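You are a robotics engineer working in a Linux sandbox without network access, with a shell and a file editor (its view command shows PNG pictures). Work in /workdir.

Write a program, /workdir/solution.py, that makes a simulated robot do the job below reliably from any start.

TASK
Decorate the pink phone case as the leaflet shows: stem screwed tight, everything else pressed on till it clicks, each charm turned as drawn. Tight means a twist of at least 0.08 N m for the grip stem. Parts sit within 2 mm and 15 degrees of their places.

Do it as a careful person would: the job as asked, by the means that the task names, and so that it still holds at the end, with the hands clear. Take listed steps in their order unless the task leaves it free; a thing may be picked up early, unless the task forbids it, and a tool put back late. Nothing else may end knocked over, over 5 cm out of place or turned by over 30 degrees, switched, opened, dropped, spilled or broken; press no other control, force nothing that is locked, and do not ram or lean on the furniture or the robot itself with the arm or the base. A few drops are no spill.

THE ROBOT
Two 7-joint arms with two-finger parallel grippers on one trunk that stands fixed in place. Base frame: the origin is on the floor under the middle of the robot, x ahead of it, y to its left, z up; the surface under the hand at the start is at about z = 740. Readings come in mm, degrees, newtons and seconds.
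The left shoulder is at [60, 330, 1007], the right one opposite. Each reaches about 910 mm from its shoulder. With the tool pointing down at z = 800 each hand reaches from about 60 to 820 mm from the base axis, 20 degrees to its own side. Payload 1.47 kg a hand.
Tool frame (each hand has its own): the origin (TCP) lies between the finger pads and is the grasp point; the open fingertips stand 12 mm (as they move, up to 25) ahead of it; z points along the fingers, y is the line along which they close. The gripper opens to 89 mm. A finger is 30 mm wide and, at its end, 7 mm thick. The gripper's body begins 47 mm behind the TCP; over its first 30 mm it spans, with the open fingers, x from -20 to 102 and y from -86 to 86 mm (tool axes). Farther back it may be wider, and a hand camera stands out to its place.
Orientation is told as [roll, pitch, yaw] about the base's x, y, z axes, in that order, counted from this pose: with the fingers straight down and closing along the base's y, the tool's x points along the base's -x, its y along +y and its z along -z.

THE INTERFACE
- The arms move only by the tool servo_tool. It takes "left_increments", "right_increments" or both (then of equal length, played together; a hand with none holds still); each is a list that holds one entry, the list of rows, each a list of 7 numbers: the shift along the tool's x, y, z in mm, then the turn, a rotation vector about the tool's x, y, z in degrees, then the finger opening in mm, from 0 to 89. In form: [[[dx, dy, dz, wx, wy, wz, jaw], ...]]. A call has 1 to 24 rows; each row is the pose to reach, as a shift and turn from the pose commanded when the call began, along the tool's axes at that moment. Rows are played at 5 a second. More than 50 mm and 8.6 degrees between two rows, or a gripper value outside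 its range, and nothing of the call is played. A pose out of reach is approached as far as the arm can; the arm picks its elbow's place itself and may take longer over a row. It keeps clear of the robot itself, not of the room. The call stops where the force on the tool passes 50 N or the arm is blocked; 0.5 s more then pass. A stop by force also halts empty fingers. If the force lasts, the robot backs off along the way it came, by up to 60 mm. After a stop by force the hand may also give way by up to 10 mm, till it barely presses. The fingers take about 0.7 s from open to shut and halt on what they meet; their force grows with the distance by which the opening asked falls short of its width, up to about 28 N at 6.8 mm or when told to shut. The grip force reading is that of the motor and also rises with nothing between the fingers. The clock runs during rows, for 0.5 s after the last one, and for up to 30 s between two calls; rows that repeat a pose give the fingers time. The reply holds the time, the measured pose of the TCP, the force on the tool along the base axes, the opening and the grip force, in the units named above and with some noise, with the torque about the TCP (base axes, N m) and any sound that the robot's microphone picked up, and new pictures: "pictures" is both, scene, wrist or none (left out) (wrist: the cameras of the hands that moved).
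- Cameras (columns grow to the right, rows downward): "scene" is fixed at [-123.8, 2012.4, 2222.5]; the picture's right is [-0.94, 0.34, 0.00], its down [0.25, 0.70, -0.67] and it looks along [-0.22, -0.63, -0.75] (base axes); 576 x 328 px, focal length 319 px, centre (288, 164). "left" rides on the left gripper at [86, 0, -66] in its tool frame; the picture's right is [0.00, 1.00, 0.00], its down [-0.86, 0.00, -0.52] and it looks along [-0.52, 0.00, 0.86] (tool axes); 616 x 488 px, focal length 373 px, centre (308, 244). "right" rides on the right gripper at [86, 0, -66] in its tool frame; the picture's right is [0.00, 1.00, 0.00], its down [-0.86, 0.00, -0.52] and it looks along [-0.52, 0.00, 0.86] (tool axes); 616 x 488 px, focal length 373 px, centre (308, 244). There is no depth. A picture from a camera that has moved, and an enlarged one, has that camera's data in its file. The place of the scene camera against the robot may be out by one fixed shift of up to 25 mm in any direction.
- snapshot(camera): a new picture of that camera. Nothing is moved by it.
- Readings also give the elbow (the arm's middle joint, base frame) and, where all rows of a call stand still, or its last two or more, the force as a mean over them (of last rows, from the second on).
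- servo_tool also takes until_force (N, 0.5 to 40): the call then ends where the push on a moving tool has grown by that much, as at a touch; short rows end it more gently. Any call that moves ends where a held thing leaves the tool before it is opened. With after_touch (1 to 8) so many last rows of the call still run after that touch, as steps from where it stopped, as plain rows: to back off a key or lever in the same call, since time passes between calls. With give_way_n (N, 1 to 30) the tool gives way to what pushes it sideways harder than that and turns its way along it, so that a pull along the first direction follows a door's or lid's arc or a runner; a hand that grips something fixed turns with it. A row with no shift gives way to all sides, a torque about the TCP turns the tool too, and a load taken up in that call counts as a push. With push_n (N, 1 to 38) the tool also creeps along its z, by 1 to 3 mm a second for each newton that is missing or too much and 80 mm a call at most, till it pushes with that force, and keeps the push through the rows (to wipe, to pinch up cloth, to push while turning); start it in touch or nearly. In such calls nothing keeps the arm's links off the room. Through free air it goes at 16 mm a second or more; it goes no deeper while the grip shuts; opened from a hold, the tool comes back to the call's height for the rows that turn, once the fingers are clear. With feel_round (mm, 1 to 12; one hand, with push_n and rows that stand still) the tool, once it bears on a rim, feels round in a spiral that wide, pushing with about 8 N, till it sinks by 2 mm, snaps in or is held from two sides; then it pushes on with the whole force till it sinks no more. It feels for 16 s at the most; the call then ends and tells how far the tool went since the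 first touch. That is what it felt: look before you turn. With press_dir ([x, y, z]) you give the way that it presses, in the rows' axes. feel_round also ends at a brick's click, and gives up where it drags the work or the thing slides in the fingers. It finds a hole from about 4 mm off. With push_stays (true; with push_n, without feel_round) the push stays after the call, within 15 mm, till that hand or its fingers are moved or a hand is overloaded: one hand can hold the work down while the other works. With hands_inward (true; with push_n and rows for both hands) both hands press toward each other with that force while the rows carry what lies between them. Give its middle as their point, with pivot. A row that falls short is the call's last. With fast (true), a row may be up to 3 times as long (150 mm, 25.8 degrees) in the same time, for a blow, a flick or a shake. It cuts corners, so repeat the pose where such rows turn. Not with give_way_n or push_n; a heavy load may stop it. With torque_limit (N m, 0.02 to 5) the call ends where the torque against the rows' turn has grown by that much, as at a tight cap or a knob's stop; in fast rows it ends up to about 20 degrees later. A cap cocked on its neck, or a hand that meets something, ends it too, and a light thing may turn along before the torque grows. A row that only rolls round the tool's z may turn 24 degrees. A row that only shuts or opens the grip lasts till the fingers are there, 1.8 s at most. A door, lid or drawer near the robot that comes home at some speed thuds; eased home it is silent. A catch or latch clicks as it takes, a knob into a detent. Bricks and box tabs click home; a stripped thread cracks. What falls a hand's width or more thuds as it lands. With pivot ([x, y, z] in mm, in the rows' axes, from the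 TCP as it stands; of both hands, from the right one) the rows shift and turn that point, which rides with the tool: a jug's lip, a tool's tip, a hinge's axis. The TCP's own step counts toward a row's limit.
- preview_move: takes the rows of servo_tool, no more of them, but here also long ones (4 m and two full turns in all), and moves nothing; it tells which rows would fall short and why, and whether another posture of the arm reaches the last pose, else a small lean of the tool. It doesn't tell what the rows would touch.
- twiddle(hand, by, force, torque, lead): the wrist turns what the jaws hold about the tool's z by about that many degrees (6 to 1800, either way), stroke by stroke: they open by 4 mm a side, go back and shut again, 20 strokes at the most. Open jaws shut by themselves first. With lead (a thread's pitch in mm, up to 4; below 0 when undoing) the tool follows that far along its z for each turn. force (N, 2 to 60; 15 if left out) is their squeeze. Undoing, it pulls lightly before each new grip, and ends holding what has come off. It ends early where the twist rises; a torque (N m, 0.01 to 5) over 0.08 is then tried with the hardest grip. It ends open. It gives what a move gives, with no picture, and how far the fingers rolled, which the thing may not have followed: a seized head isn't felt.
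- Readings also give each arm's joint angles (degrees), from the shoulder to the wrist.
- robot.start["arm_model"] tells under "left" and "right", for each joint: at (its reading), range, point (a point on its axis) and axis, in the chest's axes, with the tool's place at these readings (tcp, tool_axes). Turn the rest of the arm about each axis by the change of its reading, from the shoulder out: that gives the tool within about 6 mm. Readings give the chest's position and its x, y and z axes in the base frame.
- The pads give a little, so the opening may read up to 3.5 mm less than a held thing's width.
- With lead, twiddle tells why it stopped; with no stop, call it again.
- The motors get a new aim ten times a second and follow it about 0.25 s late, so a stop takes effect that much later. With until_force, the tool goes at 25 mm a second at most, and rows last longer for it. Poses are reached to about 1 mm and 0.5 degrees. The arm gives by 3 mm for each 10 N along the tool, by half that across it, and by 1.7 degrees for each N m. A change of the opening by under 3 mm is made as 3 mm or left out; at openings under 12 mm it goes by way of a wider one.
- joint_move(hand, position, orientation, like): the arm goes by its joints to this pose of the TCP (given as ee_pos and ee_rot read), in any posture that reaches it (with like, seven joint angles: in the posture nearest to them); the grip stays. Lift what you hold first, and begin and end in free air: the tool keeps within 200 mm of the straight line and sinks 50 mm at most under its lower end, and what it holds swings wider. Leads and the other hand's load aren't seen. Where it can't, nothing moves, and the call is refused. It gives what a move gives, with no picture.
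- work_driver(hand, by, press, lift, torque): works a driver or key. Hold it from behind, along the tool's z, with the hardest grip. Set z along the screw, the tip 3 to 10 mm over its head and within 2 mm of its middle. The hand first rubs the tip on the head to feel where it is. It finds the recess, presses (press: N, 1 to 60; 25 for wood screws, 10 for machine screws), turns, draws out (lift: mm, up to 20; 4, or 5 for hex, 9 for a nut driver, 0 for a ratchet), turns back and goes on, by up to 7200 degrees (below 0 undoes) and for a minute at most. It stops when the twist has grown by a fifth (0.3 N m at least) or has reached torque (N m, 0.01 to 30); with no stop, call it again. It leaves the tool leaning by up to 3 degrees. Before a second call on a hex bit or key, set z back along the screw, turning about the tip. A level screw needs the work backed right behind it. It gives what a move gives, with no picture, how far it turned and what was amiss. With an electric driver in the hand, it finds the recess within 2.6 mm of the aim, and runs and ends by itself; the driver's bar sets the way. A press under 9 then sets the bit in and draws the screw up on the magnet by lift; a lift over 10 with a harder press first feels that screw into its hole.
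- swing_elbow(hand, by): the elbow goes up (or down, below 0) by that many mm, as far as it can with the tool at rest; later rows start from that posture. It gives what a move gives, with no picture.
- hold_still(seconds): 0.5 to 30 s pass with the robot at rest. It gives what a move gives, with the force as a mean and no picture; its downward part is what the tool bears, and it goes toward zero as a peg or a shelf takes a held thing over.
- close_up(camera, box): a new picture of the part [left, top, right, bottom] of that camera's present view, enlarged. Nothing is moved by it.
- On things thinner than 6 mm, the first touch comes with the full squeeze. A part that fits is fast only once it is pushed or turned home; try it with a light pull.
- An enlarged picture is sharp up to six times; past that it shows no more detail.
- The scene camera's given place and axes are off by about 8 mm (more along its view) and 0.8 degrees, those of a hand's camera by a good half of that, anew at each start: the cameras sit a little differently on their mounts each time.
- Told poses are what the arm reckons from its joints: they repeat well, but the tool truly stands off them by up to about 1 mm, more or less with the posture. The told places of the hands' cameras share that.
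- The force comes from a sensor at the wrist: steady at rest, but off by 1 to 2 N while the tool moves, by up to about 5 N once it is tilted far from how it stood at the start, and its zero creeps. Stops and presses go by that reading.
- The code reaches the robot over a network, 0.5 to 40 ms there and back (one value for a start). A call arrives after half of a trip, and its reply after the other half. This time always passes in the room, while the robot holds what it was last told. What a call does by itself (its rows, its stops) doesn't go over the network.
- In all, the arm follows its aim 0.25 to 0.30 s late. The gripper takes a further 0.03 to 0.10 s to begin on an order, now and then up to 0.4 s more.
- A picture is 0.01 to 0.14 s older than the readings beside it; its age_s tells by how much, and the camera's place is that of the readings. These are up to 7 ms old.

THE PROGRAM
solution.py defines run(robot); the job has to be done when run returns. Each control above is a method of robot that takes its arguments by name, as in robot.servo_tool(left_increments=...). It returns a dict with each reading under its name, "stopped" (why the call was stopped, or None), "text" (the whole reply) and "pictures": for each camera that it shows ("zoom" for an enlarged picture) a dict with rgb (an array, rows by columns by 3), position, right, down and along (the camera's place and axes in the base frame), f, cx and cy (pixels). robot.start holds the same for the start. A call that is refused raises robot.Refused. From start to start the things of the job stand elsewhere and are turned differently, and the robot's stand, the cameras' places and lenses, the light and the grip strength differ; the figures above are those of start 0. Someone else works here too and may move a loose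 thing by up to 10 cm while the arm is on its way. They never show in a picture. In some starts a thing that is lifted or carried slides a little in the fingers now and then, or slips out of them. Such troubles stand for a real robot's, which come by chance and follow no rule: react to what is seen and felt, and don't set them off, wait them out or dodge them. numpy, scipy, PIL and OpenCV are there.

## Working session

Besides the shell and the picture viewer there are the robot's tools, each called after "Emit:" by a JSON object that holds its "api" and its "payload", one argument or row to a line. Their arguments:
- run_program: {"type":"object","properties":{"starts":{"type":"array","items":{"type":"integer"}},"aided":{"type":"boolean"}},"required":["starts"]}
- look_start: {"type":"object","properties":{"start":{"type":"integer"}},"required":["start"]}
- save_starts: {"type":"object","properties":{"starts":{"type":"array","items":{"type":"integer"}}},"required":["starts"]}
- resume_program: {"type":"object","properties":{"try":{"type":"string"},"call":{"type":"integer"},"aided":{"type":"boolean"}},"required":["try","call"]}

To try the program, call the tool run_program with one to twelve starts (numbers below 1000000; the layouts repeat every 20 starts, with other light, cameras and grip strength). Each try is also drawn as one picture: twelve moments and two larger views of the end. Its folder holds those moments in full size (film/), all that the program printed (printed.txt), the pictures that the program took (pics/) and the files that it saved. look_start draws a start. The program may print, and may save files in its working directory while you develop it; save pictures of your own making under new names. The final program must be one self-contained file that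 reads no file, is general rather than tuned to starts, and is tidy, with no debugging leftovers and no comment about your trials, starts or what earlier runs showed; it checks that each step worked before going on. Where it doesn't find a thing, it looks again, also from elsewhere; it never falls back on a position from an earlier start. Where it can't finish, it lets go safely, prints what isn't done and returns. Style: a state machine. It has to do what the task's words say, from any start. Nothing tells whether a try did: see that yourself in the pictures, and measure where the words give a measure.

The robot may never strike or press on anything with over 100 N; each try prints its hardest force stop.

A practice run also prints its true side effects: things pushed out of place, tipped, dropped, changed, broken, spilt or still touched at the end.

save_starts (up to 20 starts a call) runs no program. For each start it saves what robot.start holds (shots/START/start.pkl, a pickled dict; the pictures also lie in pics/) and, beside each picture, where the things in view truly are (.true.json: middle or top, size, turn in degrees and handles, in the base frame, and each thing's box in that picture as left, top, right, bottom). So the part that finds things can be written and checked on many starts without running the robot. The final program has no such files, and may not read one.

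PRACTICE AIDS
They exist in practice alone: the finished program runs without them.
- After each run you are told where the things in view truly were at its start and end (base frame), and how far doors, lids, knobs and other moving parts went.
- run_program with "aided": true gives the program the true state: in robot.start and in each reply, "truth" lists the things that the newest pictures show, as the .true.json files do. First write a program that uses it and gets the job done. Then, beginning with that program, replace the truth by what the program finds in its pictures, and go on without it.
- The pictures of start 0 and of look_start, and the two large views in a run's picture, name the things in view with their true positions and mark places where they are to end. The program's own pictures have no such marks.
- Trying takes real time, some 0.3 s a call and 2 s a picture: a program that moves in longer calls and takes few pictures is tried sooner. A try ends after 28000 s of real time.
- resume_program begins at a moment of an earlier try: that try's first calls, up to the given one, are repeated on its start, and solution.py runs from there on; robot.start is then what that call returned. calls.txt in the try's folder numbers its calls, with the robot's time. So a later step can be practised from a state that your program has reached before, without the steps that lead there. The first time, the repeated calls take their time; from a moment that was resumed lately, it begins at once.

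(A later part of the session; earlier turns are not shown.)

```bash
cd /workdir && python dev/sum.py 049 | grep -E "#####|star|heart|!!|\*\*"; grep -n -i -E "50 N|force on the tool passed|overload" runs/049_start207/trace.txt | head
```

```text
##### 049_start200
258.3 star: T0 l(gaug,90,0,-0) !!DROPPED v51 RECOVER
287.0 star: T179 l(hand,30,180,3) HAND_OVER =>z771 y126 T0
375.6 heart: T2 r(gaug,90,0,0) !!DROPPED v51 RECOVER
408.2 heart: T179 r(hand,-75,180,11) HAND_OVER =>z771 y-90 T0
693.6 disc: T0 r(gaug,0,0,-4) =>z787 y-164 T0 FINISH !!The case is decorated.
##### 049_start201
254.3 star: T0 l(gaug,90,0,-0) !!DROPPED v78 RECOVER
284.2 star: T89 l(set_,-161,90,11) SET_DOWN
342.4 star: T25 l(gaug,-90,5,-4) =>z771 y-162 T0
399.8 heart: T0 r(gaug,90,0,0) !!DROPPED v84 RECOVER
442.7 heart: T28 l(gaug,180,5,-4) =>z771 y-93 T0
699.2 disc: T0 r(gaug,0,0,0) =>z787 y-127 T0 FINISH !!The case is decorated.
##### 049_start202
250.3 star: T0 l(gaug,90,0,-0) !!DROPPED v46 RECOVER
275.7 star: T27 l(gaug,-90,5,-4) =>z771 y126 T0
336.9 heart: T22 r(gaug,-90,0,7) !!DROPPED v82 RECOVER
372.2 heart: T31 r(gaug,0,0,7) =>z771 y-89 T0
619.2 disc: T0 l(gaug,0,0,0) =>z787 y-170 T0 FINISH !!The case is decorated.
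##### 049_start203
289.9 star: T0 l(gaug,-90,0,0) !!DROPPED v60 RECOVER
319.3 star: T97 T27 l(set_,126,17,-1) SET_DOWN
381.2 star: T27 l(gaug,-90,5,-4) =>z771 y-89 T0
421.2 heart: T0 l(gaug,-90,0,-0) !!DROPPED v76 RECOVER
467.6 heart: T30 r(gaug,180,0,-7) =>z771 y-90 T0
740.7 disc: T0 l(gaug,0,0,0) =>z787 y28 T0 FINISH !!The case is decorated.
##### 049_start204
269.9 star: T0 l(gaug,-90,0,0) !!DROPPED v87 RECOVER
301.3 star: T89 l(set_,180,75,11) !!it is no longer where it was RECOVER
339.0 star: T89 l(set_,180,75,11) SET_DOWN
377.9 star: T26 r(set_,-144,27,2) SET_DOWN
411.5 star: T0 l(gaug,-90,0,0) =>z771 y126 T0
459.4 heart: T0 l(gaug,-90,0,-0) !!DROPPED v41 RECOVER
506.3 heart: T89 l(set_,133,75,-11) SET_DOWN
608.9 heart: T39 l(set_,133,39,-5) SET_DOWN
637.3 heart: T30 l(gaug,0,0,7) =>z771 y-90 T0
875.7 disc: T0 l(gaug,0,0,0) =>z787 y-169 T0 FINISH !!The case is decorated.
##### 049_start205
264.0 star: T0 l(gaug,90,0,-0) !!DROPPED v57 RECOVER
293.5 star: T179 l(hand,45,180,-9) !!it is no longer where it was RECOVER
335.8 star: T179 l(hand,30,180,-1) HAND_OVER =>z771 y54 T0
434.7 heart: T3 r(gaug,90,0,0) !!DROPPED v79 RECOVER
465.3 heart: T90 l(set_,90,100,4) SET_DOWN
533.8 heart: T31 r(gaug,180,0,-7) =>z771 y-91 T0
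780.0 disc: T0 l(gaug,0,0,0) =>z787 y12 T0 FINISH !!The case is decorated.
##### 049_start206
252.6 star: T0 l(gaug,90,0,-4) !!DROPPED v50 RECOVER
284.1 star: T89 l(set_,126,90,-1) SET_DOWN
338.4 star: T0 r(gaug,90,0,-0) =>z771 y127 T0
395.1 heart: T0 r(gaug,90,0,0) !!DROPPED v68 RECOVER
423.0 heart: T179 r(hand,135,180,-8) !!it is no longer where it was RECOVER
456.6 heart: T179 r(hand,105,180,-0) HAND_OVER =>z771 y-90 T0
739.6 disc: T0 r(gaug,0,0,0) =>z787 y-78 T0 FINISH !!The case is decorated.
##### 049_start207
258.1 star: T0 l(gaug,-90,0,0) !!DROPPED v47 RECOVER
287.1 star: T89 l(set_,162,90,-1) SET_DOWN
326.2 star: T27 l(gaug,-90,5,4) =>z771 y126 T0
382.6 heart: T0 r(gaug,0,0,1) !!DROPPED v49 RECOVER
424.0 heart: T179 r(hand,165,180,-0) **thud !!stopped in row 12 (right hand): the held thing left the tool; the commanded pose is now the measured one RECOVER
464.5 heart: T112 T102 T89 l(set_,-43,89,0) SET_DOWN
641.1 heart: T179 l(hand,105,180,-0) HAND_OVER **thud **thud **thud **thud =>z771 y-90 T0
833.7 hexagon: T1 l(gaug,90,0,-0) !!stopped in row 10 (left hand): the held thing left the tool; the commanded pose is now the measured one RECOVER
961.3 disc: T0 l(gaug,0,0,0) =>z787 y-121 T0 FINISH !!The case is decorated.
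73: 146.1    #73 l [482.5  68.1 804.6] w161 E82 F [2.2 1.2 2.5] gap 13.5 stops so far: 1, the hardest at 50 N stopped: the force on the tool passed its limit at 50 N (the readings are from after the stop); the commanded pose is now the measured one fingers rolled: 160.0 strokes: 2
74: 146.8    #74 l [482.5  68.2 804.6] w160 E82 F [ 1.7 -0.1  0.4] gap 13.5 stops so far: 1, the hardest at 50 N
75: 171.4    #75 l [482.5  68.4 805.3] w151 E67 F [ 0.1 -0.1 -0.5] gap 21.5 stops so far: 1, the hardest at 50 N fingers rolled: 233.0 strokes: 4 stopped: the twist at the wrist rose to the torque asked for
76: 172.2    #76 l [482.5  68.4 805.3] w151 E67 F [ 0.2 -0.1 -0.5] gap 21.5 stops so far: 1, the hardest at 50 N
78: 173.5    #77 l [482.5  68.4 805.3] w151 E67 F [ 0.2  0.  -0.5] gap 26.5 stops so far: 1, the hardest at 50 N
79: 175.1    #78 l [482.   67.7 817. ] w151 E64 F [ 0.3  0.  -0.5] gap 26.5 stops so far: 1, the hardest at 50 N
80: 176.9    #79 l [481.3  68.3 845.8] w151 E55 F [ 0.2  0.1 -0.4] gap 26.5 stops so far: 1, the hardest at 50 N
82: 178.4    #80 l [481.2  68.3 845. ] w151 E55 F [ 0.1 -0.1 -0.4] gap 88.8 stops so far: 1, the hardest at 50 N
87: 180.3    #83 l [383.5 112.4 838. ] w132 E-30 F [ 0.2  0.1 -0.4] gap 88.8 stops so far: 1, the hardest at 50 N
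88: 182.1    #85 l [269.8  81.7 837.2] w150 E-97 F [ 0.3  0.  -0.6] gap 88.8 stops so far: 1, the hardest at 50 N
```

```bash
cd /workdir && sed -n 50,78p runs/049_start207/trace.txt | cut -c1-260
```

```text
  74.0  > touch  [ 0.6 -6.   4.5] 
  75.1    #57 l [483.8  64.  810.9] w92 E28 F [ 0.3  0.  -0.2] gap 25.2
  76.0    #58 l [484.4  69.9 826.7] w91 E26 F [ 0.1  0.1 -0.3] gap 25.2
  76.0 == insert stem
  76.0  case [488.53  69.88 768.67] moved [-0.09  0.3   0.  ] yaw -90.25
  76.0  fit see_hold [484.54  70.15 798.96] tilt 1.1 yaw 150.3 score 24 out 0.69 amiss 0.09 err [-0.5  0.  -0. ] T0
  76.0  held [-0.24  0.   27.74] moved [-0.61 -0.02  0.02] turn [ 0. -0.  0.]
  77.8    #61 l [483.8  69.6 802.9] w92 E29 F [ 0.1  0.  -0.1] gap 25.2
  78.8    #62 l [483.9  69.6 803. ] w91 E29 F [ 0.1  0.  -0.1] gap 25.2
  79.7    #63 l [483.9  69.6 803. ] w91 E29 F [0.2 0.  0. ] gap 25.2
  80.6    #64 l [483.9  69.6 803. ] w91 E29 F [0.1 0.  0. ] gap 25.2
  82.3    #65 l [483.3  69.5 799.7] w92 E29 F [0.3 0.2 0.5] gap 25.2 stopped in row 6 (left hand): UF
  82.3  > touch  [ 0.  -0.2  3.3] 
  82.3 == screw stem
  85.2    #66 l [483.1  69.5 799.3] w356 E63 F [-3.2  1.   7.1] gap 25.2
  85.9    #67 l [483.1  69.5 799.3] w355 E63 F [0.  0.3 0.7] gap 25.2
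  85.9  > push 5 [-0.  -0.7  2.9] 
  87.4    #68 l [482.8  69.1 799.3] w318 E241 F [-0.3 -1.   1.5] gap 25.2 left hand out of reach, approached as far as the arm can: row 5 (row 5: joint 7 at its end (1 is at the shoulder); short by 0.0 mm and 2.0 degrees)
  88.2    #69 l [483.1  69.3 799.3] w319 E250 F [0.4 0.1 0.1] gap 25.2
  88.2  > push 5 [-0.  -0.8  2.9] 
  89.5    #70 l [483.1  69.2 799.3] w319 E250 F [0.3 0.1 0. ] gap 33.2
 125.5    #71 l [482.6  69.2 800.2] w139 E120 F [ 0.2  0.2 -0.1] gap 38.0 fingers rolled: 360.0 strokes: 4
 126.3    #72 l [482.7  69.6 800. ] w139 E115 F [ 0.1  0.4 -0.2] gap 38.0
 146.1    #73 l [482.5  68.1 804.6] w161 E82 F [2.2 1.2 2.5] gap 13.5 stops so far: 1, the hardest at 50 N stopped: the force on the tool passed its limit at 50 N (the readings are from after the stop); the commanded pose is now the measured one fingers rolled
 146.8    #74 l [482.5  68.2 804.6] w160 E82 F [ 1.7 -0.1  0.4] gap 13.5 stops so far: 1, the hardest at 50 N
 171.4    #75 l [482.5  68.4 805.3] w151 E67 F [ 0.1 -0.1 -0.5] gap 21.5 stops so far: 1, the hardest at 50 N fingers rolled: 233.0 strokes: 4 stopped: the twist at the wrist rose to the torque asked for
 172.2    #76 l [482.5  68.4 805.3] w151 E67 F [ 0.2 -0.1 -0.5] gap 21.5 stops so far: 1, the hardest at 50 N
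 172.2 == release stem
 173.5    #77 l [482.5  68.4 805.3] w151 E67 F [ 0.2  0.  -0.5] gap 26.5 stops so far: 1, the hardest at 50 N
```

```bash
cd /workdir && awk '$1>=420 && $1<=730' runs/049_start207/trace.txt | sed 's/stops so far: 1, the hardest at 50 N//' | cut -c1-230
```

```text
 423.2    #245 r [ 340.  -400.4 1019.7] w174 E3 F [-0.4  0.5  0.3] gap 88.8 
 424.0    #246 r [ 340.1 -400.2 1019.6] w174 E-1 F [-0.5  0.5  0.2] gap 88.8 
 424.0 == find heart
 426.7    #247 l [385.1 139.5 843.2] w98 E-10 F [ 0.6 -0.5 -0.5] gap 88.8 
 428.5    #249 l [499.9 113.4 843.7] w95 E12 F [ 0.5 -0.5 -0.4] gap 88.8 
 432.1    #251 l [461.6 143.3 844.1] w36 E13 F [ 0.5 -0.6 -0.4] gap 88.8 
 433.9    #253 l [494.   29.9 844.3] w46 E34 F [ 0.4 -0.2 -0.2] gap 88.8 
 433.9  fit inspect [427.74  73.91 776.41] tilt 179.1 yaw 138.5 score 204 out 0.94 amiss 0.01 err [-0.6 -0.4 -0.5] T180
 433.9 == decide heart
 433.9  plan right (hand,165,180,-0) w 5.0 pick [472. 196.   1.] put [357. 205.   1.] cpu 0.2
 433.9 == pick heart
 439.4    #255 l [ 340.9  400.3 1019.8] w100 E0 F [ 0.6 -0.5 -0.4] gap 88.8 
 440.2    #256 l [ 340.   400.7 1019.7] w100 E1 F [ 0.6 -0.5 -0.4] gap 88.8 
 444.1    #257 r [428.4  74.2 832.7] w196 E-51 F [-0.7  0.4  0.2] gap 11.2 
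 445.0    #258 r [428.2  74.1 832.1] w196 E-51 F [-0.9 -0.1  0.2] gap 11.2 
 445.0  fit see_source [427.33  73.8  776.4 ] tilt 179.9 yaw 138.9 score 54 out 0.93 amiss 0.01 err [-0.9 -0.5 -0.5] T180
 446.9    #260 r [427.5  73.9 805.1] w196 E-54 F [-0.5  0.   0.7] gap 11.2 
 448.5    #261 r [427.5  74.6 801.7] w195 E-54 F [-0.8  0.   1.2] gap 11.2  stopped in row 6 (right hand): UF
 449.9    #262 r [427.5  74.6 801.8] w195 E-54 F [-0.7  0.3  0.9] gap 4.8 
 449.9 == carry heart
 451.2    #263 r [427.   74.3 813.4] w195 E-53 F [-0.7  0.5  0. ] gap 4.8 
 453.9    #264 r [416.9  35.7 882.2] w215 E-82 F [-1.9  0.6 -0.5] gap 0.0 heard: thud  stopped in row 12 (right hand): the held thing left the tool; the commanded pose is now the measured one
 453.9 PRINT heart: stopped in row 12 (right hand): the held thing left the tool; the commanded pose is now the measured one
 453.9 == recover heart
 454.7    #265 r [417.   35.8 882.2] w215 E-78 F [-1.2  0.5 -0.8] gap 0.0 
 456.0    #266 r [417.   35.8 882.2] w215 E-77 F [-1.4  0.5 -0.4] gap 4.0 
 457.5    #267 r [416.4  26.3 889.1] w214 E-66 F [-1.4  0.8 -0.2] gap 4.0 
 459.3    #268 r [417.2  25.6 916.7] w209 E-26 F [-1.3  0.5 -0.4] gap 4.0 
 462.9    #269 r [ 338.6 -399.9 1019.8] w209 E138 F [-0.4  0.4  0.1] gap 88.5 
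 464.5    #270 r [ 340.4 -400.1 1019.8] w209 E-2 F [-0.7  0.1  0.6] gap 88.5 
 464.5 == find heart
 467.4    #271 l [397.9 103.6 843. ] w76 E-1 F [ 0.4 -0.2 -0.4] gap 88.8 
 469.2    #273 l [489.5  29.1 844.3] w78 E22 F [ 0.6  0.  -0.5] gap 88.8 
 469.2  fit inspect [413.08  41.68 749.93] tilt 112.2 yaw -26.4 score -144 out 0.29 amiss 0.46 err [ -95.4 -571.1    2.9] T90
 472.7    #275 l [ 371.6  -39.4 1038.5] w30 E25 F [ 0.4  0.2 -0.1] gap 88.8 
 474.8    #277 l [ 462.4  107.  1038.2] w29 E11 F [ 0.3 -0.1 -0.1] gap 88.8 
 477.4    #279 l [ 370.4  361.1 1053.3] w28 E-1 F [ 0.5 -0.3 -0.2] gap 88.8 
 479.8    #281 l [ 610.6  359.2 1053.1] w31 E4 F [ 0.6 -0.1 -0.3] gap 88.8 
 483.0    #283 l [ 373.2   68.4 1052.4] w29 E-6 F [ 0.3  0.1 -0.3] gap 88.8 
 485.2    #285 l [ 565.    65.  1050.4] w36 E22 F [ 0.4 -0.5 -0.3] gap 88.8 
 489.0    #287 l [ 339.6  399.8 1020.4] w100 E-4 F [ 0.6 -0.4 -0.3] gap 88.8 
 490.0    #288 l [ 340.5  400.2 1019.4] w100 E5 F [ 0.6 -0.2 -0.5] gap 88.5 
 495.1    #289 r [ 374.1 -209.2 1049.1] w332 E-18 F [-0.9  0.   0.3] gap 88.5 
 497.5    #291 r [ 613.7 -211.8 1050. ] w328 E16 F [-1.   0.3  0.6] gap 88.5 
 501.2    #293 r [ 340.  -399.6 1020.3] w260 E-73 F [-0.8  0.3  0.3] gap 88.5 
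 502.4    #294 r [ 340.  -399.9 1019.8] w260 E-5 F [-1.   0.6 -0.4] gap 88.5 
 505.9    #295 l [560.9 105.3 841.2] w38 E23 F [ 0.5 -0.1 -0.3] gap 88.8 
 507.7    #297 l [599.4  -5.1 840.6] w47 E27 F [ 0.6  0.  -0.3] gap 88.8 
 523.6    #299 l [586.6  80.4 841.2] w98 E7 F [ 0.7 -0.2 -0.3] gap 88.8 
 525.4    #301 l [470.5 103.  840.5] w100 E4 F [ 0.9 -0.1 -0.4] gap 88.8 
 525.4  fit inspect [525.54  50.96 772.54] tilt 102.5 yaw 79.2 score -231 out 0.43 amiss 0.35 err [  16.6 -560.8   26.4] T90
 555.2    #303 l [434.3 616.6 839. ] w76 E-26 F [ 0.8 -0.4 -0.4] gap 88.8 
 557.0    #305 l [533.6 679.6 839.7] w80 E-47 F [ 0.8 -0.4 -0.4] gap 88.8 
 573.2    #307 l [463.4 670.7 839.2] w137 E-57 F [ 1.2 -0.5 -0.1] gap 88.8 
 575.0    #309 l [468.5 553.2 838.3] w149 E-29 F [ 0.9 -0.1 -0.1] gap 88.8 
 575.0  fit inspect [507.02 609.02 745.32] tilt 89.0 yaw 176.5 score 45 out 0.83 amiss 0.06 err [ 0.4 -1.  -0.9] T90
 575.0 == decide heart
 575.0  plan left (set_,-43,89,0) w 7.9 pick [454. 325.   1.] put [359. 305.   1.] cpu 1.8
 575.0 == pick heart
 609.7    #311 l [505.8 611.2 805.2] w318 E-138 F [ 0.7 -0.4 -0.2] gap 16.5 
 610.9    #312 l [507.  612.5 804.2] w326 E-143 F [ 0.5 -0.4 -0.1] gap 16.5 
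 610.9  fit see_source [506.88 609.4  745.67] tilt 88.8 yaw 178.0 score 42 out 0.90 amiss 0.03 err [ 0.2 -0.6 -0.6] T90
 612.8    #314 l [506.8 613.2 773.9] w326 E-145 F [ 0.5 -0.4  0. ] gap 16.5 
 613.8    #315 l [507.  613.2 774.1] w326 E-145 F [ 0.6 -0.4 -0.1] gap 16.5 
 615.1    #316 l [506.9 613.2 774.1] w325 E-144 F [ 0.7 -0.4 -0.2] gap 8.0 
 615.1 == carry heart
 616.4    #317 l [506.7 612.9 786.6] w325 E-143 F [ 0.6 -0.4 -0.3] gap 8.0 
 617.8    #318 l [507.5 613.2 786.9] w325 E-35 F [ 0.7 -0.4 -0.3] gap 8.0 left hand out of reach, approached as far as the arm can: row 1 
 623.2    #319 l [436.9 385.1 802. ] w321 E-10 F [ 0.8  0.  -0.2] gap 8.0 
 628.5    #320 l [355.5 123.6 801.3] w316 E-4 F [ 1.   0.3 -0.1] gap 8.0 
 632.0    #321 l [320.   10.2 781.8] w307 E5 F [1.1 0.6 0. ] gap 8.0 
 632.0 == set_down heart
 633.0    #322 l [319.   11.2 776.3] w306 E6 F [ 1.2  0.5 -0.1] gap 8.0 
 633.9    #323 l [319.1  11.1 776.6] w306 E6 F [ 1.2  0.5 -0.1] gap 8.0 
 636.4    #324 l [319.9  10.5 768.6] w305 E6 F [1.3 0.9 0.2] gap 8.0  stopped in row 10 (left hand): UF
 637.7    #325 l [319.9  10.5 768.6] w305 E6 F [ 1.2  0.5 -0.1] gap 13.2 
 639.2    #326 l [323.7  18.1 777.1] w305 E5 F [ 1.1  0.5 -0.2] gap 13.2 
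 641.1    #327 l [323.7  18.3 804.9] w310 E2 F [ 1.2  0.6 -0.2] gap 13.2 
 641.1 == find heart
 645.0    #328 l [ 340.2  400.6 1019. ] w260 E28 F [ 0.7 -0.4 -0.4] gap 88.8 
 646.0    #329 l [ 340.2  400.4 1020. ] w260 E-3 F [ 0.7 -0.3 -0.1] gap 88.8 
 649.1    #330 r [310.3 -79.6 836.6] w287 E13 F [-1.2  0.1  0.1] gap 88.5 
 650.9    #332 r [383.6  12.1 835.9] w284 E-15 F [-0.8  0.  -0.1] gap 88.5 
 655.3    #334 r [ 339.5 -399.7 1020.5] w260 E-23 F [-0.9  0.2  0.4] gap 88.5 
 656.1    #335 r [ 340.1 -400.  1020.2] w260 E-7 F [-0.7  0.4  0.2] gap 88.5 
 659.7    #336 l [242.3  18.1 838.4] w286 E-50 F [ 0.5 -0.4 -0.2] gap 88.8 
 661.5    #338 l [314.  -75.8 839.4] w283 E73 F [ 0.4 -0.5 -0.4] gap 88.8 
 661.5  fit inspect [310.45  -5.71 747.48] tilt 179.3 yaw -161.7 score 200 out 0.87 amiss 0.03 err [-0.4 -0.1 -0.5] T180
 661.5 == decide heart
 661.5  plan left (hand,105,180,-0) w 5.0 pick [343.  57.   0.] put [347.  65.   1.] cpu 0.2
 661.5 == pick heart
 664.6    #340 l [314.1 -75.3 839. ] w283 E47 F [ 0.6 -0.4 -0.2] gap 88.8 left hand out of reach, approached as far as the arm can: row 1 
 669.9    #341 l [311.1 -20.3 810.2] w104 E93 F [ 0.6 -0.5 -0.3] gap 10.5 
 672.0    #342 l [310.2  -5.4 802.3] w56 E134 F [ 0.5 -0.4 -0.2] gap 10.5 
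 672.0  fit see_source [310.32  -5.59 747.57] tilt 179.9 yaw -162.4 score 53 out 0.84 amiss 0.03 err [-0.5 -0.  -0.4] T180
 673.9    #344 l [310.6  -5.5 775.9] w56 E139 F [ 0.5 -0.5 -0.2] gap 10.5 
 674.8    #345 l [310.7  -5.5 776. ] w56 E139 F [ 0.6 -0.3 -0.2] gap 10.5 
 675.7    #346 l [310.7  -5.6 776. ] w56 E139 F [ 0.6 -0.4 -0.2] gap 10.5 
 676.7    #347 l [310.5  -5.9 777.1] w57 E138 F [ 0.6 -0.3 -0.1] gap 10.5 
 678.3    #348 l [309.8  -5.6 773.2] w57 E139 F [ 0.7 -0.4  0.3] gap 10.5  stopped in row 6 (left hand): UF
 679.6    #349 l [309.7  -5.6 773.3] w57 E139 F [ 0.6 -0.4  0. ] gap 4.8 
 679.6 == carry heart
 680.9    #350 l [309.9  -5.8 785.4] w57 E136 F [ 0.6 -0.5 -0.3] gap 4.8 
 682.0    #351 l [309.9  -5.9 785.3] w57 E74 F [ 0.4 -0.4 -0.4] gap 4.8 left hand out of reach, approached as far as the arm can: row 1 
 687.4    #352 l [410.6  60.6 926.4] w70 E267 F [1.9 1.  0.5] gap 4.8 
 687.4 == hand_over heart
 692.7    #353 r [ 390.9 -172.1  952.9] w135 E8 F [-2.1  0.7 -0.4] gap 24.5 
 695.4    #354 r [409.7 -82.5 926.9] w95 E-12 F [-2.3  0.5 -0.6] gap 24.5 
 697.0    #355 r [409.8 -22.8 926.2] w95 E-17 F [-2.6  0.6 -0.2] gap 24.5 
 697.0  fit see_source [409.61  35.62 925.39] tilt 89.6 yaw 0.2 score 45 out 0.93 amiss 0.02 err [-0.2 -0.3  0. ] T89
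 699.0    #357 r [409.5   7.7 925.1] w95 E-21 F [-2.4  0.3 -0.3] gap 24.5 
 700.3    #358 r [409.5   7.6 925.1] w95 E-20 F [-2.7  0.4  0.1] gap 16.5 
 701.6    #359 l [410.2  60.5 926.5] w71 E267 F [2.2 1.2 0.4] gap 16.8 
 705.5    #360 l [410.4 140.6 926. ] w70 E257 F [2.1 1.  0.4] gap 16.8 
 706.4    #361 l [410.4 140.4 926.2] w71 E257 F [2.  1.2 0.5] gap 16.8 
 708.5    #362 l [410.4 140.  926.3] w70 E21 F [1.8 1.1 0.3] gap 16.8 left hand out of reach, approached as far as the arm can: row 1 
 712.0    #363 l [ 340.1  399.9 1020.1] w100 E-71 F [ 0.6 -0.3 -0.2] gap 88.8 
 713.2    #364 l [ 340.   399.7 1019.6] w100 E5 F [ 0.8 -0.2 -0.2] gap 88.8 
 713.2 == carry heart
 714.5    #365 r [409.7   7.4 937. ] w93 E-18 F [-2.6  0.4 -0.7] gap 16.5 
 719.9    #366 r [426.3  49.2 869.3] w185 E-9 F [-1.3  0.8 -0.3] gap 16.5 
 723.2    #367 r [435.   70.7 833.6] w223 E-42 F [-1.   0.5  0.1] gap 16.5 
 723.2 == gauge heart
 723.2  case [487.62  70.68 768.49] moved [-0.9   0.59  0.  ] yaw -89.84
 723.2  fit see_hold [435.02  70.37 805.58] tilt 0.8 yaw -90.2 score 40 out 0.89 amiss 0.02 err [-0.4  0.3 -0.5] T1
 723.2  held [-0.38  0.07 28.02] moved [ 0.03 -0.38  0.  ] turn [-0.  0.  0.]
 725.1    #370 r [435.6  65.8 807.4] w224 E-44 F [-0.6  0.4  0. ] gap 16.5 
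 727.5    #371 r [435.6  65.6 800.4] w224 E-45 F [-1.4  0.7  0.9] gap 16.5  stopped in row 9 (right hand): UF
 727.5  > touch  [-0.  -5.3  3.9] {'thud'}
 728.6    #372 r [435.3  65.7 810.2] w224 E-44 F [-1.3  0.1  0.2] gap 16.5 
 729.5    #373 r [435.7  70.9 826.5] w224 E-43 F [-1.   0.5 -0.3] gap 16.5 
 729.5 == insert heart
 729.5  case [487.77  70.57 768.49] moved [ 0.15 -0.14  0.  ] yaw -89.82
 729.5  fit see_hold [435.7   70.66 798.59] tilt 0.9 yaw -89.8 score 44 out 0.89 amiss 0.01 err [-0.7 -0.4 -0.5] T1
 729.5  held [-0.29  0.05 27.91] moved [ 0.09 -0.02  0.  ] turn [-0.  0. -0.]
```

```bash
cd /workdir && for f in runs/04[5-9]_start*/trace.txt; do echo "## $f"; awk '/== screw/{p=1} /== release/{p=0} p' $f | grep -E "#" | sed -E 's/stops so far: [^N]*N//; s/ +/ /g; s/stopped: the twist at the wrist rose to the torque asked for/TIGHT/; s/fingers rolled/R/' | awk '{printf "%s | ", $0} END {print ""}' | sed -E 's/[0-9.]+ #[0-9]+ //g; s/F \[[^]]*\] //g; s/(left|right) hand out of reach[^|]*/OOR /g' | cut -c1-700; done 2>/dev/null | head -70
```

```text
## runs/045_start100/trace.txt
 r [485. -29.6 799.7] w29 E36 gap 26.0 |  r [485. -29.7 799.7] w29 E36 gap 26.0 |  r [484.3 -29.8 799.5] w320 E234 gap 26.0 OOR |  r [484.1 -29.6 799.3] w320 E242 gap 26.0 |  r [484.1 -29.6 799.3] w320 E242 gap 33.5 |  r [484.7 -28.8 799.3] w320 E242 gap 33.5 |  r [483.4 -30. 797.4] w141 E113 gap 38.4 R: 360.0 strokes: 4 |  r [483.5 -30.1 797.6] w141 E117 gap 38.4 |  r [484.5 -31.3 800.1] w142 E62 gap 38.4 R: 360.0 strokes: 4 |  r [484.5 -31.3 800.1] w142 E62 gap 38.4 |  r [484.3 -30.7 800.1] w128 E66 gap 38.4 R: 2.0 strokes: 2 TIGHT |  r [484.6 -30.9 800.3] w128 E62 gap 38.4 | 
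## runs/045_start101/trace.txt
 l [534.1 69.4 798.9] w353 E80 gap 25.2 |  l [534.1 69.5 798.9] w353 E80 gap 25.2 |  l [534.2 69. 798.8] w322 E224 gap 25.2 OOR |  l [534.3 69.2 798.5] w322 E231 gap 25.2 |  l [534.3 69.2 798.5] w322 E231 gap 33.2 |  l [534.8 69.8 796.6] w141 E117 gap 38.1 R: 360.0 strokes: 4 |  l [534.7 69.9 796.6] w141 E113 gap 38.1 |  l [533.6 70.4 796.1] w142 E77 gap 38.1 R: 360.0 strokes: 4 |  l [533.6 70.4 796.1] w142 E77 gap 38.1 |  l [533.3 70.2 796. ] w148 E70 gap 38.5 R: 40.0 strokes: 2 TIGHT |  l [533.3 70.2 795.9] w148 E70 gap 38.5 | 
## runs/045_start102/trace.txt
 l [484.4 69.4 799. ] w26 E66 gap 25.4 |  l [484.4 69.3 799.1] w26 E66 gap 25.4 |  l [484.5 69.7 799.5] w319 E242 gap 25.4 OOR |  l [484.7 69.6 799.5] w319 E250 gap 25.4 |  l [484.8 69.6 799.5] w319 E250 gap 33.1 |  l [484.7 69.6 799.5] w319 E250 gap 33.1 |  l [484.7 68.9 799.4] w319 E250 gap 33.1 |  l [485.3 69.4 800.4] w139 E121 gap 37.8 R: 360.0 strokes: 4 |  l [485.6 69.5 800.5] w139 E116 gap 37.8 |  l [484.6 69.4 801.3] w140 E79 gap 37.8 R: 360.0 strokes: 4 |  l [484.6 69.4 801.2] w140 E79 gap 37.8 |  l [484. 69.3 801.1] w125 E85 gap 37.4 R: 2.0 strokes: 2 TIGHT |  l [484. 69.4 801.1] w125 E85 gap 37.4 | 
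## runs/045_start103/trace.txt
 l [435.3 120.9 799.6] w93 E32 gap 25.1 |  l [435.3 120.9 799.6] w93 E32 gap 25.1 |  l [435.9 120. 799.2] w358 E54 gap 25.1 |  l [435.9 120. 799.2] w358 E54 gap 25.1 |  l [435.9 119.9 799.2] w358 E54 gap 33.2 |  l [434.8 120.1 798.3] w358 E54 gap 38.1 R: 360.0 strokes: 3 |  l [434.8 120.1 798.3] w358 E54 gap 38.1 |  l [433.5 120.1 797.4] w62 E38 gap 38.3 R: 313.0 strokes: 4 TIGHT |  l [433.5 120.1 797.4] w62 E38 gap 38.3 | 
## runs/045_start104/trace.txt
 l [634.6 119.4 799.3] w84 E80 gap 26.0 |  l [634.6 119.4 799.3] w84 E80 gap 26.0 |  l [634.8 119.2 799.1] w348 E117 gap 26.0 |  l [634.8 119.2 799.2] w348 E117 gap 26.0 |  l [634.8 119.3 799.2] w348 E117 gap 34.4 |  l [634.3 119.8 798.3] w167 E28 gap 38.4 R: 360.0 strokes: 4 |  l [634.3 119.8 798.3] w167 E28 gap 38.4 |  l [634.1 119.7 798.2] w56 E71 gap 38.0 R: 300.0 strokes: 4 TIGHT |  l [634.1 119.6 798.2] w56 E71 gap 38.0 | 
## runs/045_start105/trace.txt
 l [484.6 70. 799.2] w95 E73 gap 26.0 |  l [484.6 70. 799.2] w95 E72 gap 26.0 |  l [484.5 70.2 799.1] w359 E121 gap 26.0 |  l [484.3 70. 799.1] w359 E122 gap 26.0 |  l [484.3 70. 799.1] w359 E122 gap 34.5 |  l [483.2 70.1 799.1] w359 E109 gap 38.5 R: 360.0 strokes: 3 |  l [483.2 70.1 799.1] w359 E109 gap 38.5 |  l [484.1 70.1 798.6] w64 E69 gap 38.0 R: 312.0 strokes: 4 TIGHT |  l [484.1 70.1 798.6] w64 E69 gap 38.0 | 
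## runs/045_start106/trace.txt
 r [584.1 19.5 799.2] w40 E60 gap 25.6 |  r [584.1 19.5 799.2] w40 E60 gap 25.6 |  r [584.8 18.3 798.3] w330 E168 gap 25.6 OOR |  r [584.3 18.6 798.2] w331 E172 gap 25.6 |  r [584.4 18.6 798.2] w331 E172 gap 34.4 |  r [584.2 19.1 795.1] w150 E78 gap 38.4 R: 360.0 strokes: 4 |  r [584.2 19.2 795.3] w150 E76 gap 38.4 |  r [584. 19.3 795.4] w150 E31 gap 38.4 R: 360.0 strokes: 4 |  r [584. 19.3 795.4] w150 E31 gap 38.4 |  r [583.7 19.8 795.6] w136 E36 gap 38.4 R: 1.0 strokes: 2 TIGHT |  r [583.7 19.8 795.6] w136 E36 gap 38.4 | 
## runs/045_start107/trace.txt
 l [484.4 69.5 798.2] w76 E69 gap 26.0 |  l [484.4 69.5 798.2] w76 E69 gap 26.0 |  l [484.6 68.6 797.7] w340 E118 gap 26.0 |  l [484.5 68.6 797.7] w340 E118 gap 26.0 |  l [484.6 68.6 797.7] w340 E118 gap 34.8 |  l [484.6 68.5 797.8] w340 E122 gap 34.8 |  l [484.1 69. 797.7] w340 E122 gap 34.8 |  l [483.6 68.5 796.4] w160 E35 gap 38.7 R: 360.0 strokes: 4 |  l [483.6 68.5 796.4] w160 E35 gap 38.7 |  l [484.1 69. 795.6] w165 E31 gap 38.5 R: 351.0 strokes: 5 TIGHT |  l [484.1 69. 795.6] w165 E31 gap 38.5 | 
## runs/045_start108/trace.txt
 r [483.8 20.4 799.9] w74 E42 gap 25.2 |  r [483.8 20.5 799.9] w74 E42 gap 25.2 |  r [484.1 20.1 799.4] w338 E120 gap 25.2 |  r [484.1 20.1 799.4] w338 E126 gap 25.2 |  r [484.1 20.1 799.4] w338 E126 gap 33.2 |  r [483.8 20.8 798.8] w158 E12 gap 38.0 R: 360.0 strokes: 4 |  r [483.8 20.8 798.7] w158 E12 gap 38.0 |  r [483.4 21.1 798.4] w48 E43 gap 38.5 R: 298.0 strokes: 4 TIGHT |  r [483.4 21.1 798.4] w48 E43 gap 38.5 | 
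## runs/045_start109/trace.txt
 r [584.6 -29.9 799. ] w33 E68 gap 25.8 |  r [584.6 -29.9 799. ] w34 E69 gap 25.8 |  r [584.3 -30.3 799.1] w327 E186 gap 25.8 OOR |  r [584.6 -30.4 799.1] w327 E192 gap 25.8 |  r [584.5 -30.3 799.1] w327 E192 gap 33.7 |  r [585.5 -30.9 797.7] w148 E85 gap 38.8 R: 360.0 strokes: 4 |  r [585.5 -30.9 797.4] w148 E81 gap 38.8 |  r [584.5 -30.4 798. ] w148 E36 gap 38.4 R: 360.0 strokes: 4 |  r [584.5 -30.4 798. ] w148 E36 gap 38.4 |  r [584.3 -30.6 798.2] w130 E43 gap 38.4 R: 10.0 strokes: 2 TIGHT |  r [584.3 -30.6 798.2] w130 E43 gap 38.4 | 
## runs/046_start112/trace.txt
 r [536.6 -27.5 798.1] w202 E-0 gap 25.5 |  r [536.6 -27.5 798.1] w202 E-0 gap 25.5 |  r [537.3 -32.9 797.5] w107 E36 gap 25.5 |  r [537.3 -32.9 797.6] w107 E36 gap 25.5 |  r [537.3 -32.8 797.6] w107 E36 gap 33.3 |  r [534.4 -30.2 797.4] w106 E36 gap 33.3 |  r [534.2 -30.9 796.9] w106 E22 gap 38.1 R: 360.0 strokes: 4 |  r [534.2 -30.9 796.8] w106 E22 gap 38.1 |  r [534.4 -31.3 796.8] w112 E12 gap 38.5 R: 315.0 strokes: 5 TIGHT |  r [534.4 -31.3 796.8] w112 E12 gap 38.5 | 
## runs/046_start117/trace.txt
 r [532.8 -30.1 797.2] w171 E-4 gap 25.9 |  r [532.9 -30. 797.2] w171 E-3 gap 25.9 |  r [533.8 -28.7 796.9] w76 E34 gap 25.9 |  r [533.7 -28.7 796.9] w75 E33 gap 25.9 |  r [533.8 -28.7 796.9] w75 E33 gap 34.4 |  r [533.8 -29.8 796.7] w76 E33 gap 34.4 |  r [532.9 -31.2 796.3] w76 E26 gap 38.5 R: 360.0 strokes: 3 |  r [532.9 -31.2 796.3] w76 E26 gap 38.5 |  r [534.9 -30.5 796.6] w143 E-5 gap 38.1 R: 309.0 strokes: 4 TIGHT |  r [534.9 -30.5 796.6] w143 E-5 gap 38.1 | 
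## runs/046_start85/trace.txt
 r [485.9 74.6 799.4] w210 E-23 gap 26.1 |  r [485.9 74.7 799.4] w210 E-23 gap 26.1 |  r [488.9 68.9 799.2] w115 E16 gap 26.1 |  r [488.9 68.9 799.3] w115 E16 gap 26.1 |  r [488.9 68.9 799.3] w115 E16 gap 34.3 |  r [484.8 70.5 799.2] w114 E15 gap 34.3 |  r [485.3 70. 798.9] w114 E7 gap 38.3 R: 360.0 strokes: 4 |  r [485.3 70. 798.9] w114 E7 gap 38.3 |  r [484.8 69.9 799.6] w123 E-2 gap 38.3 R: 320.0 strokes: 5 TIGHT |  r [484.8 69.9 799.5] w123 E-2 gap 38.3 | 
## runs/046_start99/trace.txt
 l [634.7 70.8 799. ] w168 E76 gap 25.9 |  l [634.7 70.8 799. ] w168 E76 gap 25.9 |  l [635.7 70.7 798.8] w72 E106 gap 25.9 |  l [635.7 70.6 798.8] w72 E107 gap 25.9 |  l [635.7 70.6 798.9] w72 E107 gap 34.4 |  l [635.5 71. 798.2] w73 E79 gap 38.4 R: 360.0 strokes: 3 |  l [635.5 71. 798.2] w73 E79 gap 38.4 |  l [633.3 70.3 798.3] w140 E40 gap 37.9 R: 318.0 strokes: 4 TIGHT |  l [633.3 70.3 798.3] w140 E40 gap 37.9 | 
## runs/047_start110/trace.txt
 l [534.6 19.5 799. ] w107 E93 gap 25.6 |  l [534.6 19.6 799. ] w107 E93 gap 25.6 |  l [534.1 20.3 798.5] w11 E135 gap 25.6 |  l [534. 20.3 798.5] w11 E135 gap 25.6 |  l [534. 20.3 798.5] w11 E135 gap 33.2 |  l [534. 20.5 797.5] w11 E115 gap 38.4 R: 360.0 strokes: 3 |  l [534. 20.5 797.5] w11 E115 gap 38.4 |  l [534.3 20.7 796.7] w76 E76 gap 38.4 R: 315.0 strokes: 4 TIGHT |  l [534.3 20.7 796.7] w76 E76 gap 38.4 | 
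## runs/047_start113/trace.txt
 r [483.7 -30.3 799. ] w109 E-14 gap 25.9 head pan, tilt: [-6.5, 58.9] |  r [483.7 -30.4 799. ] w109 E-14 gap 25.9 head pan, tilt: [-6.5, 58.9] |  r [484.4 -29.7 798.6] w12 E18 gap 25.9 head pan, tilt: [-6.5, 58.9] |  r [484.4 -29.7 798.6] w12 E18 gap 25.9 head pan, tilt: [-6.5, 58.9] |  r [484.4 -29.7 798.6] w12 E18 gap 34.4 head pan, tilt: [-6.5, 58.9] |  r [483.8 -29.6 797.8] w12 E38 gap 38.4 head pan, tilt: [-6.5, 58.9] R: 360.0 strokes: 3 |  r [483.8 -29.6 797.8] w12 E38 gap 38.4 head pan, tilt: [-6.5, 58.9] |  r [484. -29.9 796.7] w74 E18 gap 37.9 head pan, tilt: [-6.5, 58.9] R: 316.0 strokes: 4 TIGHT |  r [483.9 -29.9 796.7] w74 E18 gap 37.9 head pan, tilt: [-6.5, 58.9] | 
## runs/047_start118/trace.txt
 r [634.4 -30.3 799.2] w107 E29 gap 25.6 |  r [634.4 -30.3 799.2] w107 E29 gap 25.6 |  r [634.1 -30.1 798.9] w10 E66 gap 25.6 |  r [634.1 -30.1 799. ] w10 E66 gap 25.6 |  r [634.1 -30.1 799. ] w10 E66 gap 33.2 |  r [633.7 -30. 798.2] w10 E59 gap 38.4 R: 360.0 strokes: 3 |  r [633.7 -30. 798.2] w10 E59 gap 38.4 |  r [634.3 -30.5 797.4] w77 E28 gap 38.4 R: 309.0 strokes: 4 TIGHT |  r [634.3 -30.5 797.4] w77 E28 gap 38.4 | 
## runs/048_start111/trace.txt
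 r [483.9 20.6 800.1] w104 E-3 gap 26.0 |  r [483.9 20.6 800.1] w104 E-3 gap 26.0 |  r [484.2 20.8 799.9] w9 E34 gap 26.0 |  r [484.2 20.8 799.9] w9 E34 gap 26.0 |  r [484.2 20.8 799.9] w9 E34 gap 34.5 |  r [483.3 20.8 799.7] w9 E50 gap 38.4 R: 360.0 strokes: 3 |  r [483.3 20.8 799.7] w9 E50 gap 38.4 |  r [483.2 20.2 798.6] w75 E26 gap 38.0 R: 314.0 strokes: 4 TIGHT |  r [483.2 20.2 798.5] w75 E26 gap 38.0 | 
## runs/048_start114/trace.txt
 r [534. 69.5 799.1] w84 E37 gap 25.6 |  r [534. 69.5 799.1] w84 E37 gap 25.6 |  r [533.7 69.6 798.9] w348 E77 gap 25.6 |  r [533.7 69.6 798.9] w348 E77 gap 25.6 |  r [533.7 69.6 798.9] w348 E77 gap 33.2 |  r [534.5 69.7 798.3] w168 E-12 gap 38.4 R: 360.0 strokes: 4 |  r [534.5 69.7 798.3] w168 E-12 gap 38.4 |  r [533.7 70.2 797.5] w58 E30 gap 38.0 R: 299.0 strokes: 4 TIGHT |  r [533.7 70.2 797.5] w58 E30 gap 38.0 | 
## runs/048_start115/trace.txt
 r [531.1 -28.5 798.9] w141 E-3 gap 25.6 head pan, tilt: [-5.2, 52.8] |  r [531.1 -28.5 798.9] w141 E-3 gap 25.6 head pan, tilt: [-5.2, 52.8] |  r [535.6 -25.6 798.4] w46 E35 gap 25.6 head pan, tilt: [-5.2, 52.8] |  r [535.5 -25.6 798.4] w46 E35 gap 25.6 head pan, tilt: [-5.2, 52.8] |  r [535.6 -25.6 798.4] w46 E35 gap 33.3 head pan, tilt: [-5.2, 52.8] |  r [535.2 -28.4 798.4] w46 E34 gap 33.3 head pan, tilt: [-5.2, 52.8] |  r [533.1 -29.8 798.2] w45 E32 gap 38.4 head pan, tilt: [-5.2, 52.8] R: 360.0 strokes: 3 |  r [533.1 -29.7 798.2] w45 E32 gap 38.4 head pan, tilt: [-5.2, 52.8] |  r [534.6 -30.8 797.6] w110 E5 gap 38.1 head pan, tilt: [-5.2, 52.8] R: 309.0 strokes: 4 TIGHT |  r [534.6 -30
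## runs/048_start116/trace.txt
 r [583.1 20.2 798.8] w80 E46 gap 25.2 |  r [583.1 20.2 798.8] w80 E46 gap 25.2 |  r [584.8 19.6 798.5] w344 E90 gap 25.2 |  r [584.8 19.6 798.5] w344 E96 gap 25.2 |  r [584.8 19.6 798.5] w344 E96 gap 33.1 |  r [583.6 19.7 798.6] w344 E96 gap 33.1 |  r [584.2 19. 797.6] w164 E2 gap 38.0 R: 360.0 strokes: 4 |  r [584.2 19.1 797.6] w164 E2 gap 38.0 |  r [583.8 19.2 798.1] w173 E-11 gap 38.3 R: 341.0 strokes: 5 TIGHT |  r [583.8 19.2 798.1] w173 E-11 gap 38.3 | 
## runs/048_start119/trace.txt
 l [634.5 70.2 800.7] w108 E78 gap 25.1 |  l [634.5 70.2 800.8] w108 E78 gap 25.1 |  l [634.2 70.4 800.5] w12 E111 gap 25.1 |  l [634.2 70.4 800.5] w12 E111 gap 25.1 |  l [634.2 70.4 800.5] w12 E111 gap 33.1 |  l [633.5 71.8 799.9] w11 E93 gap 38.0 R: 360.0 strokes: 3 |  l [633.5 71.9 799.9] w11 E92 gap 38.0 |  l [633.2 71.1 799.5] w80 E60 gap 38.4 R: 313.0 strokes: 4 TIGHT |  l [633.2 71.1 799.5] w80 E60 gap 38.4 | 
## runs/048_start124/trace.txt
 l [632.8 119.9 798.4] w204 E81 gap 25.7 |  l [632.8 119.9 798.4] w204 E76 gap 25.7 |  l [634. 121.3 798. ] w108 E111 gap 25.7 |  l [634.1 121.3 798.1] w108 E108 gap 25.7 |  l [634. 121.3 798. ] w108 E108 gap 34.0 |  l [633.9 120.5 798.2] w108 E107 gap 34.0 |  l [633. 119.7 797.2] w108 E73 gap 38.1 R: 360.0 strokes: 4 |  l [633. 119.7 797.2] w108 E73 gap 38.1 |  l [634. 120.3 797. ] w115 E55 gap 38.3 R: 313.0 strokes: 5 TIGHT |  l [634. 120.3 797. ] w115 E55 gap 38.3 | 
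## runs/049_start200/trace.txt
 r [484.3 -30.5 800.4] w49 E37 gap 25.2 |  r [484.3 -30.5 800.4] w49 E37 gap 25.2 |  r [484.1 -30.9 800.4] w320 E236 gap 25.2 OOR |  r [484.5 -30.9 800.6] w320 E243 gap 25.2 |  r [484.4 -30.8 800.6] w320 E243 gap 33.2 |  r [484.5 -30.6 799.4] w140 E113 gap 38.1 R: 360.0 strokes: 4 |  r [484.5 -30.6 799.4] w140 E113 gap 38.1 |  r [484.5 -30.6 800.3] w145 E57 gap 38.1 R: 332.0 strokes: 5 TIGHT |  r [484.5 -30.5 800.3] w145 E57 gap 38.1 | 
## runs/049_start201/trace.txt
 l [534.5 70.6 798.6] w113 E86 gap 25.2 |  l [534.5 70.6 798.6] w113 E86 gap 25.2 |  l [534.4 70.2 798.2] w17 E133 gap 25.2 |  l [534.5 70.2 798.3] w17 E132 gap 25.2 |  l [534.5 70.2 798.2] w17 E132 gap 33.3 |  l [534.3 70.9 798.5] w17 E111 gap 38.0 R: 360.0 strokes: 3 |  l [534.4 70.9 798.5] w17 E111 gap 38.0 |  l [534.5 71.1 798.8] w81 E70 gap 38.5 R: 313.0 strokes: 4 TIGHT |  l [534.5 71.1 798.8] w81 E70 gap 38.5 | 
## runs/049_start202/trace.txt
 l [484.4 68.9 799.4] w96 E72 gap 26.1 |  l [484.4 68.9 799.4] w96 E72 gap 26.1 |  l [484.2 69.8 799.2] w0 E121 gap 26.1 |  l [484.2 69.8 799.2] w360 E120 gap 26.1 |  l [484.1 69.7 799.2] w0 E120 gap 34.5 |  l [485.2 69.3 799.3] w360 E121 gap 34.5 |  l [485.2 69.2 798.5] w360 E109 gap 38.3 R: 360.0 strokes: 3 |  l [485.2 69.2 798.5] w360 E109 gap 38.3 |  l [484.5 69.9 798.8] w66 E68 gap 38.0 R: 314.0 strokes: 4 TIGHT |  l [484.5 69.9 798.8] w66 E68 gap 38.0 | 
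## runs/049_start203/trace.txt
 l [435.4 115.5 799.4] w144 E43 gap 25.6 |  l [435.4 115.5 799.4] w144 E42 gap 25.6 |  l [430.2 118. 799.3] w48 E67 gap 25.6 |  l [430.2 118. 799.3] w48 E67 gap 25.6 |  l [430.2 118. 799.3] w48 E67 gap 34.4 |  l [434.5 118.9 799.2] w48 E69 gap 34.4 |  l [434.5 118.9 799.2] w48 E69 gap 34.4 |  l [433.9 119.9 799.1] w48 E68 gap 34.4 |  l [433.5 119.7 798.5] w48 E46 gap 38.4 R: 360.0 strokes: 3 |  l [433.5 119.7 798.5] w48 E46 gap 38.4 |  l [433.4 119. 799.9] w113 E29 gap 38.4 R: 314.0 strokes: 4 TIGHT |  l [433.4 119. 800. ] w113 E29 gap 38.4 | 
## runs/049_start204/trace.txt
 l [634.9 118.7 798.9] w355 E80 gap 25.8 |  l [634.9 118.7 798.9] w355 E80 gap 25.8 |  l [634. 118.3 799. ] w328 E181 gap 25.8 OOR |  l [634.5 118.6 798.9] w328 E187 gap 25.8 |  l [634.5 118.4 798.9] w328 E187 gap 33.4 |  l [633.5 118.7 799. ] w328 E187 gap 33.4 |  l [633.6 118.7 798.9] w328 E187 gap 33.4 |  l [634.4 119.3 798.7] w328 E187 gap 33.4 |  l [634.2 119.3 797.8] w148 E96 gap 38.4 R: 360.0 strokes: 4 |  l [634.2 119.3 797.7] w148 E96 gap 38.4 |  l [633.3 119.3 797.7] w149 E62 gap 38.4 R: 360.0 strokes: 4 |  l [633.3 119.3 797.7] w149 E61 gap 38.4 |  l [633.5 119.5 797.8] w152 E56 gap 38.4 R: 41.0 strokes: 2 TIGHT |  l [633.5 119.5 797.7] w152 E56 gap 38.4 | 
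## runs/049_start205/trace.txt
 l [484.2 70.4 800.6] w36 E65 gap 26.0 |  l [484.2 70.4 800.6] w36 E65 gap 26.0 |  l [484. 70.3 800.4] w318 E246 gap 25.6 OOR |  l [483.9 70.7 800.4] w318 E251 gap 25.6 |  l [483.9 70.5 800.4] w318 E251 gap 33.2 |  l [483.4 70.7 798.7] w138 E127 gap 38.4 R: 360.0 strokes: 4 |  l [483.5 71.1 798.5] w138 E123 gap 38.4 |  l [483. 70.8 798.4] w138 E84 gap 38.4 R: 360.0 strokes: 4 |  l [483. 70.8 798.4] w138 E84 gap 38.4 |  l [483.1 71.1 798.5] w130 E88 gap 38.4 R: 1.0 strokes: 2 TIGHT |  l [483. 71.1 798.5] w130 E88 gap 38.4 | 
## runs/049_start206/trace.txt
 r [583.9 20. 798.8] w200 E20 gap 25.5 |  r [583.9 20. 798.8] w200 E20 gap 25.5 |  r [584. 20.5 798.5] w104 E57 gap 25.5 |  r [584. 20.5 798.5] w104 E56 gap 25.5 |  r [584. 20.5 798.5] w104 E56 gap 33.3 |  r [583.8 19. 798.1] w105 E35 gap 38.1 R: 360.0 strokes: 4 |  r [583.8 18.9 798.1] w105 E35 gap 38.1 |  r [584.5 19.8 799.1] w166 E-4 gap 38.5 R: 321.0 strokes: 5 TIGHT |  r [584.5 19.8 799.1] w166 E-4 gap 38.5 | 
## runs/049_start207/trace.txt
 l [483.1 69.5 799.3] w356 E63 gap 25.2 |  l [483.1 69.5 799.3] w355 E63 gap 25.2 |  l [482.8 69.1 799.3] w318 E241 gap 25.2 OOR |  l [483.1 69.3 799.3] w319 E250 gap 25.2 |  l [483.1 69.2 799.3] w319 E250 gap 33.2 |  l [482.6 69.2 800.2] w139 E120 gap 38.0 R: 360.0 strokes: 4 |  l [482.7 69.6 800. ] w139 E115 gap 38.0 |  l [482.5 68.1 804.6] w161 E82 gap 13.5 stopped: the force on the tool passed its limit at 50 N (the readings are from after the stop); the commanded pose is now the measured one R: 160.0 strokes: 2 |  l [482.5 68.2 804.6] w160 E82 gap 13.5  |  l [482.5 68.4 805.3] w151 E67 gap 21.5 R: 233.0 strokes: 4 TIGHT |  l [482.5 68.4 805.3] w151 E67 gap 21.5  | 
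```

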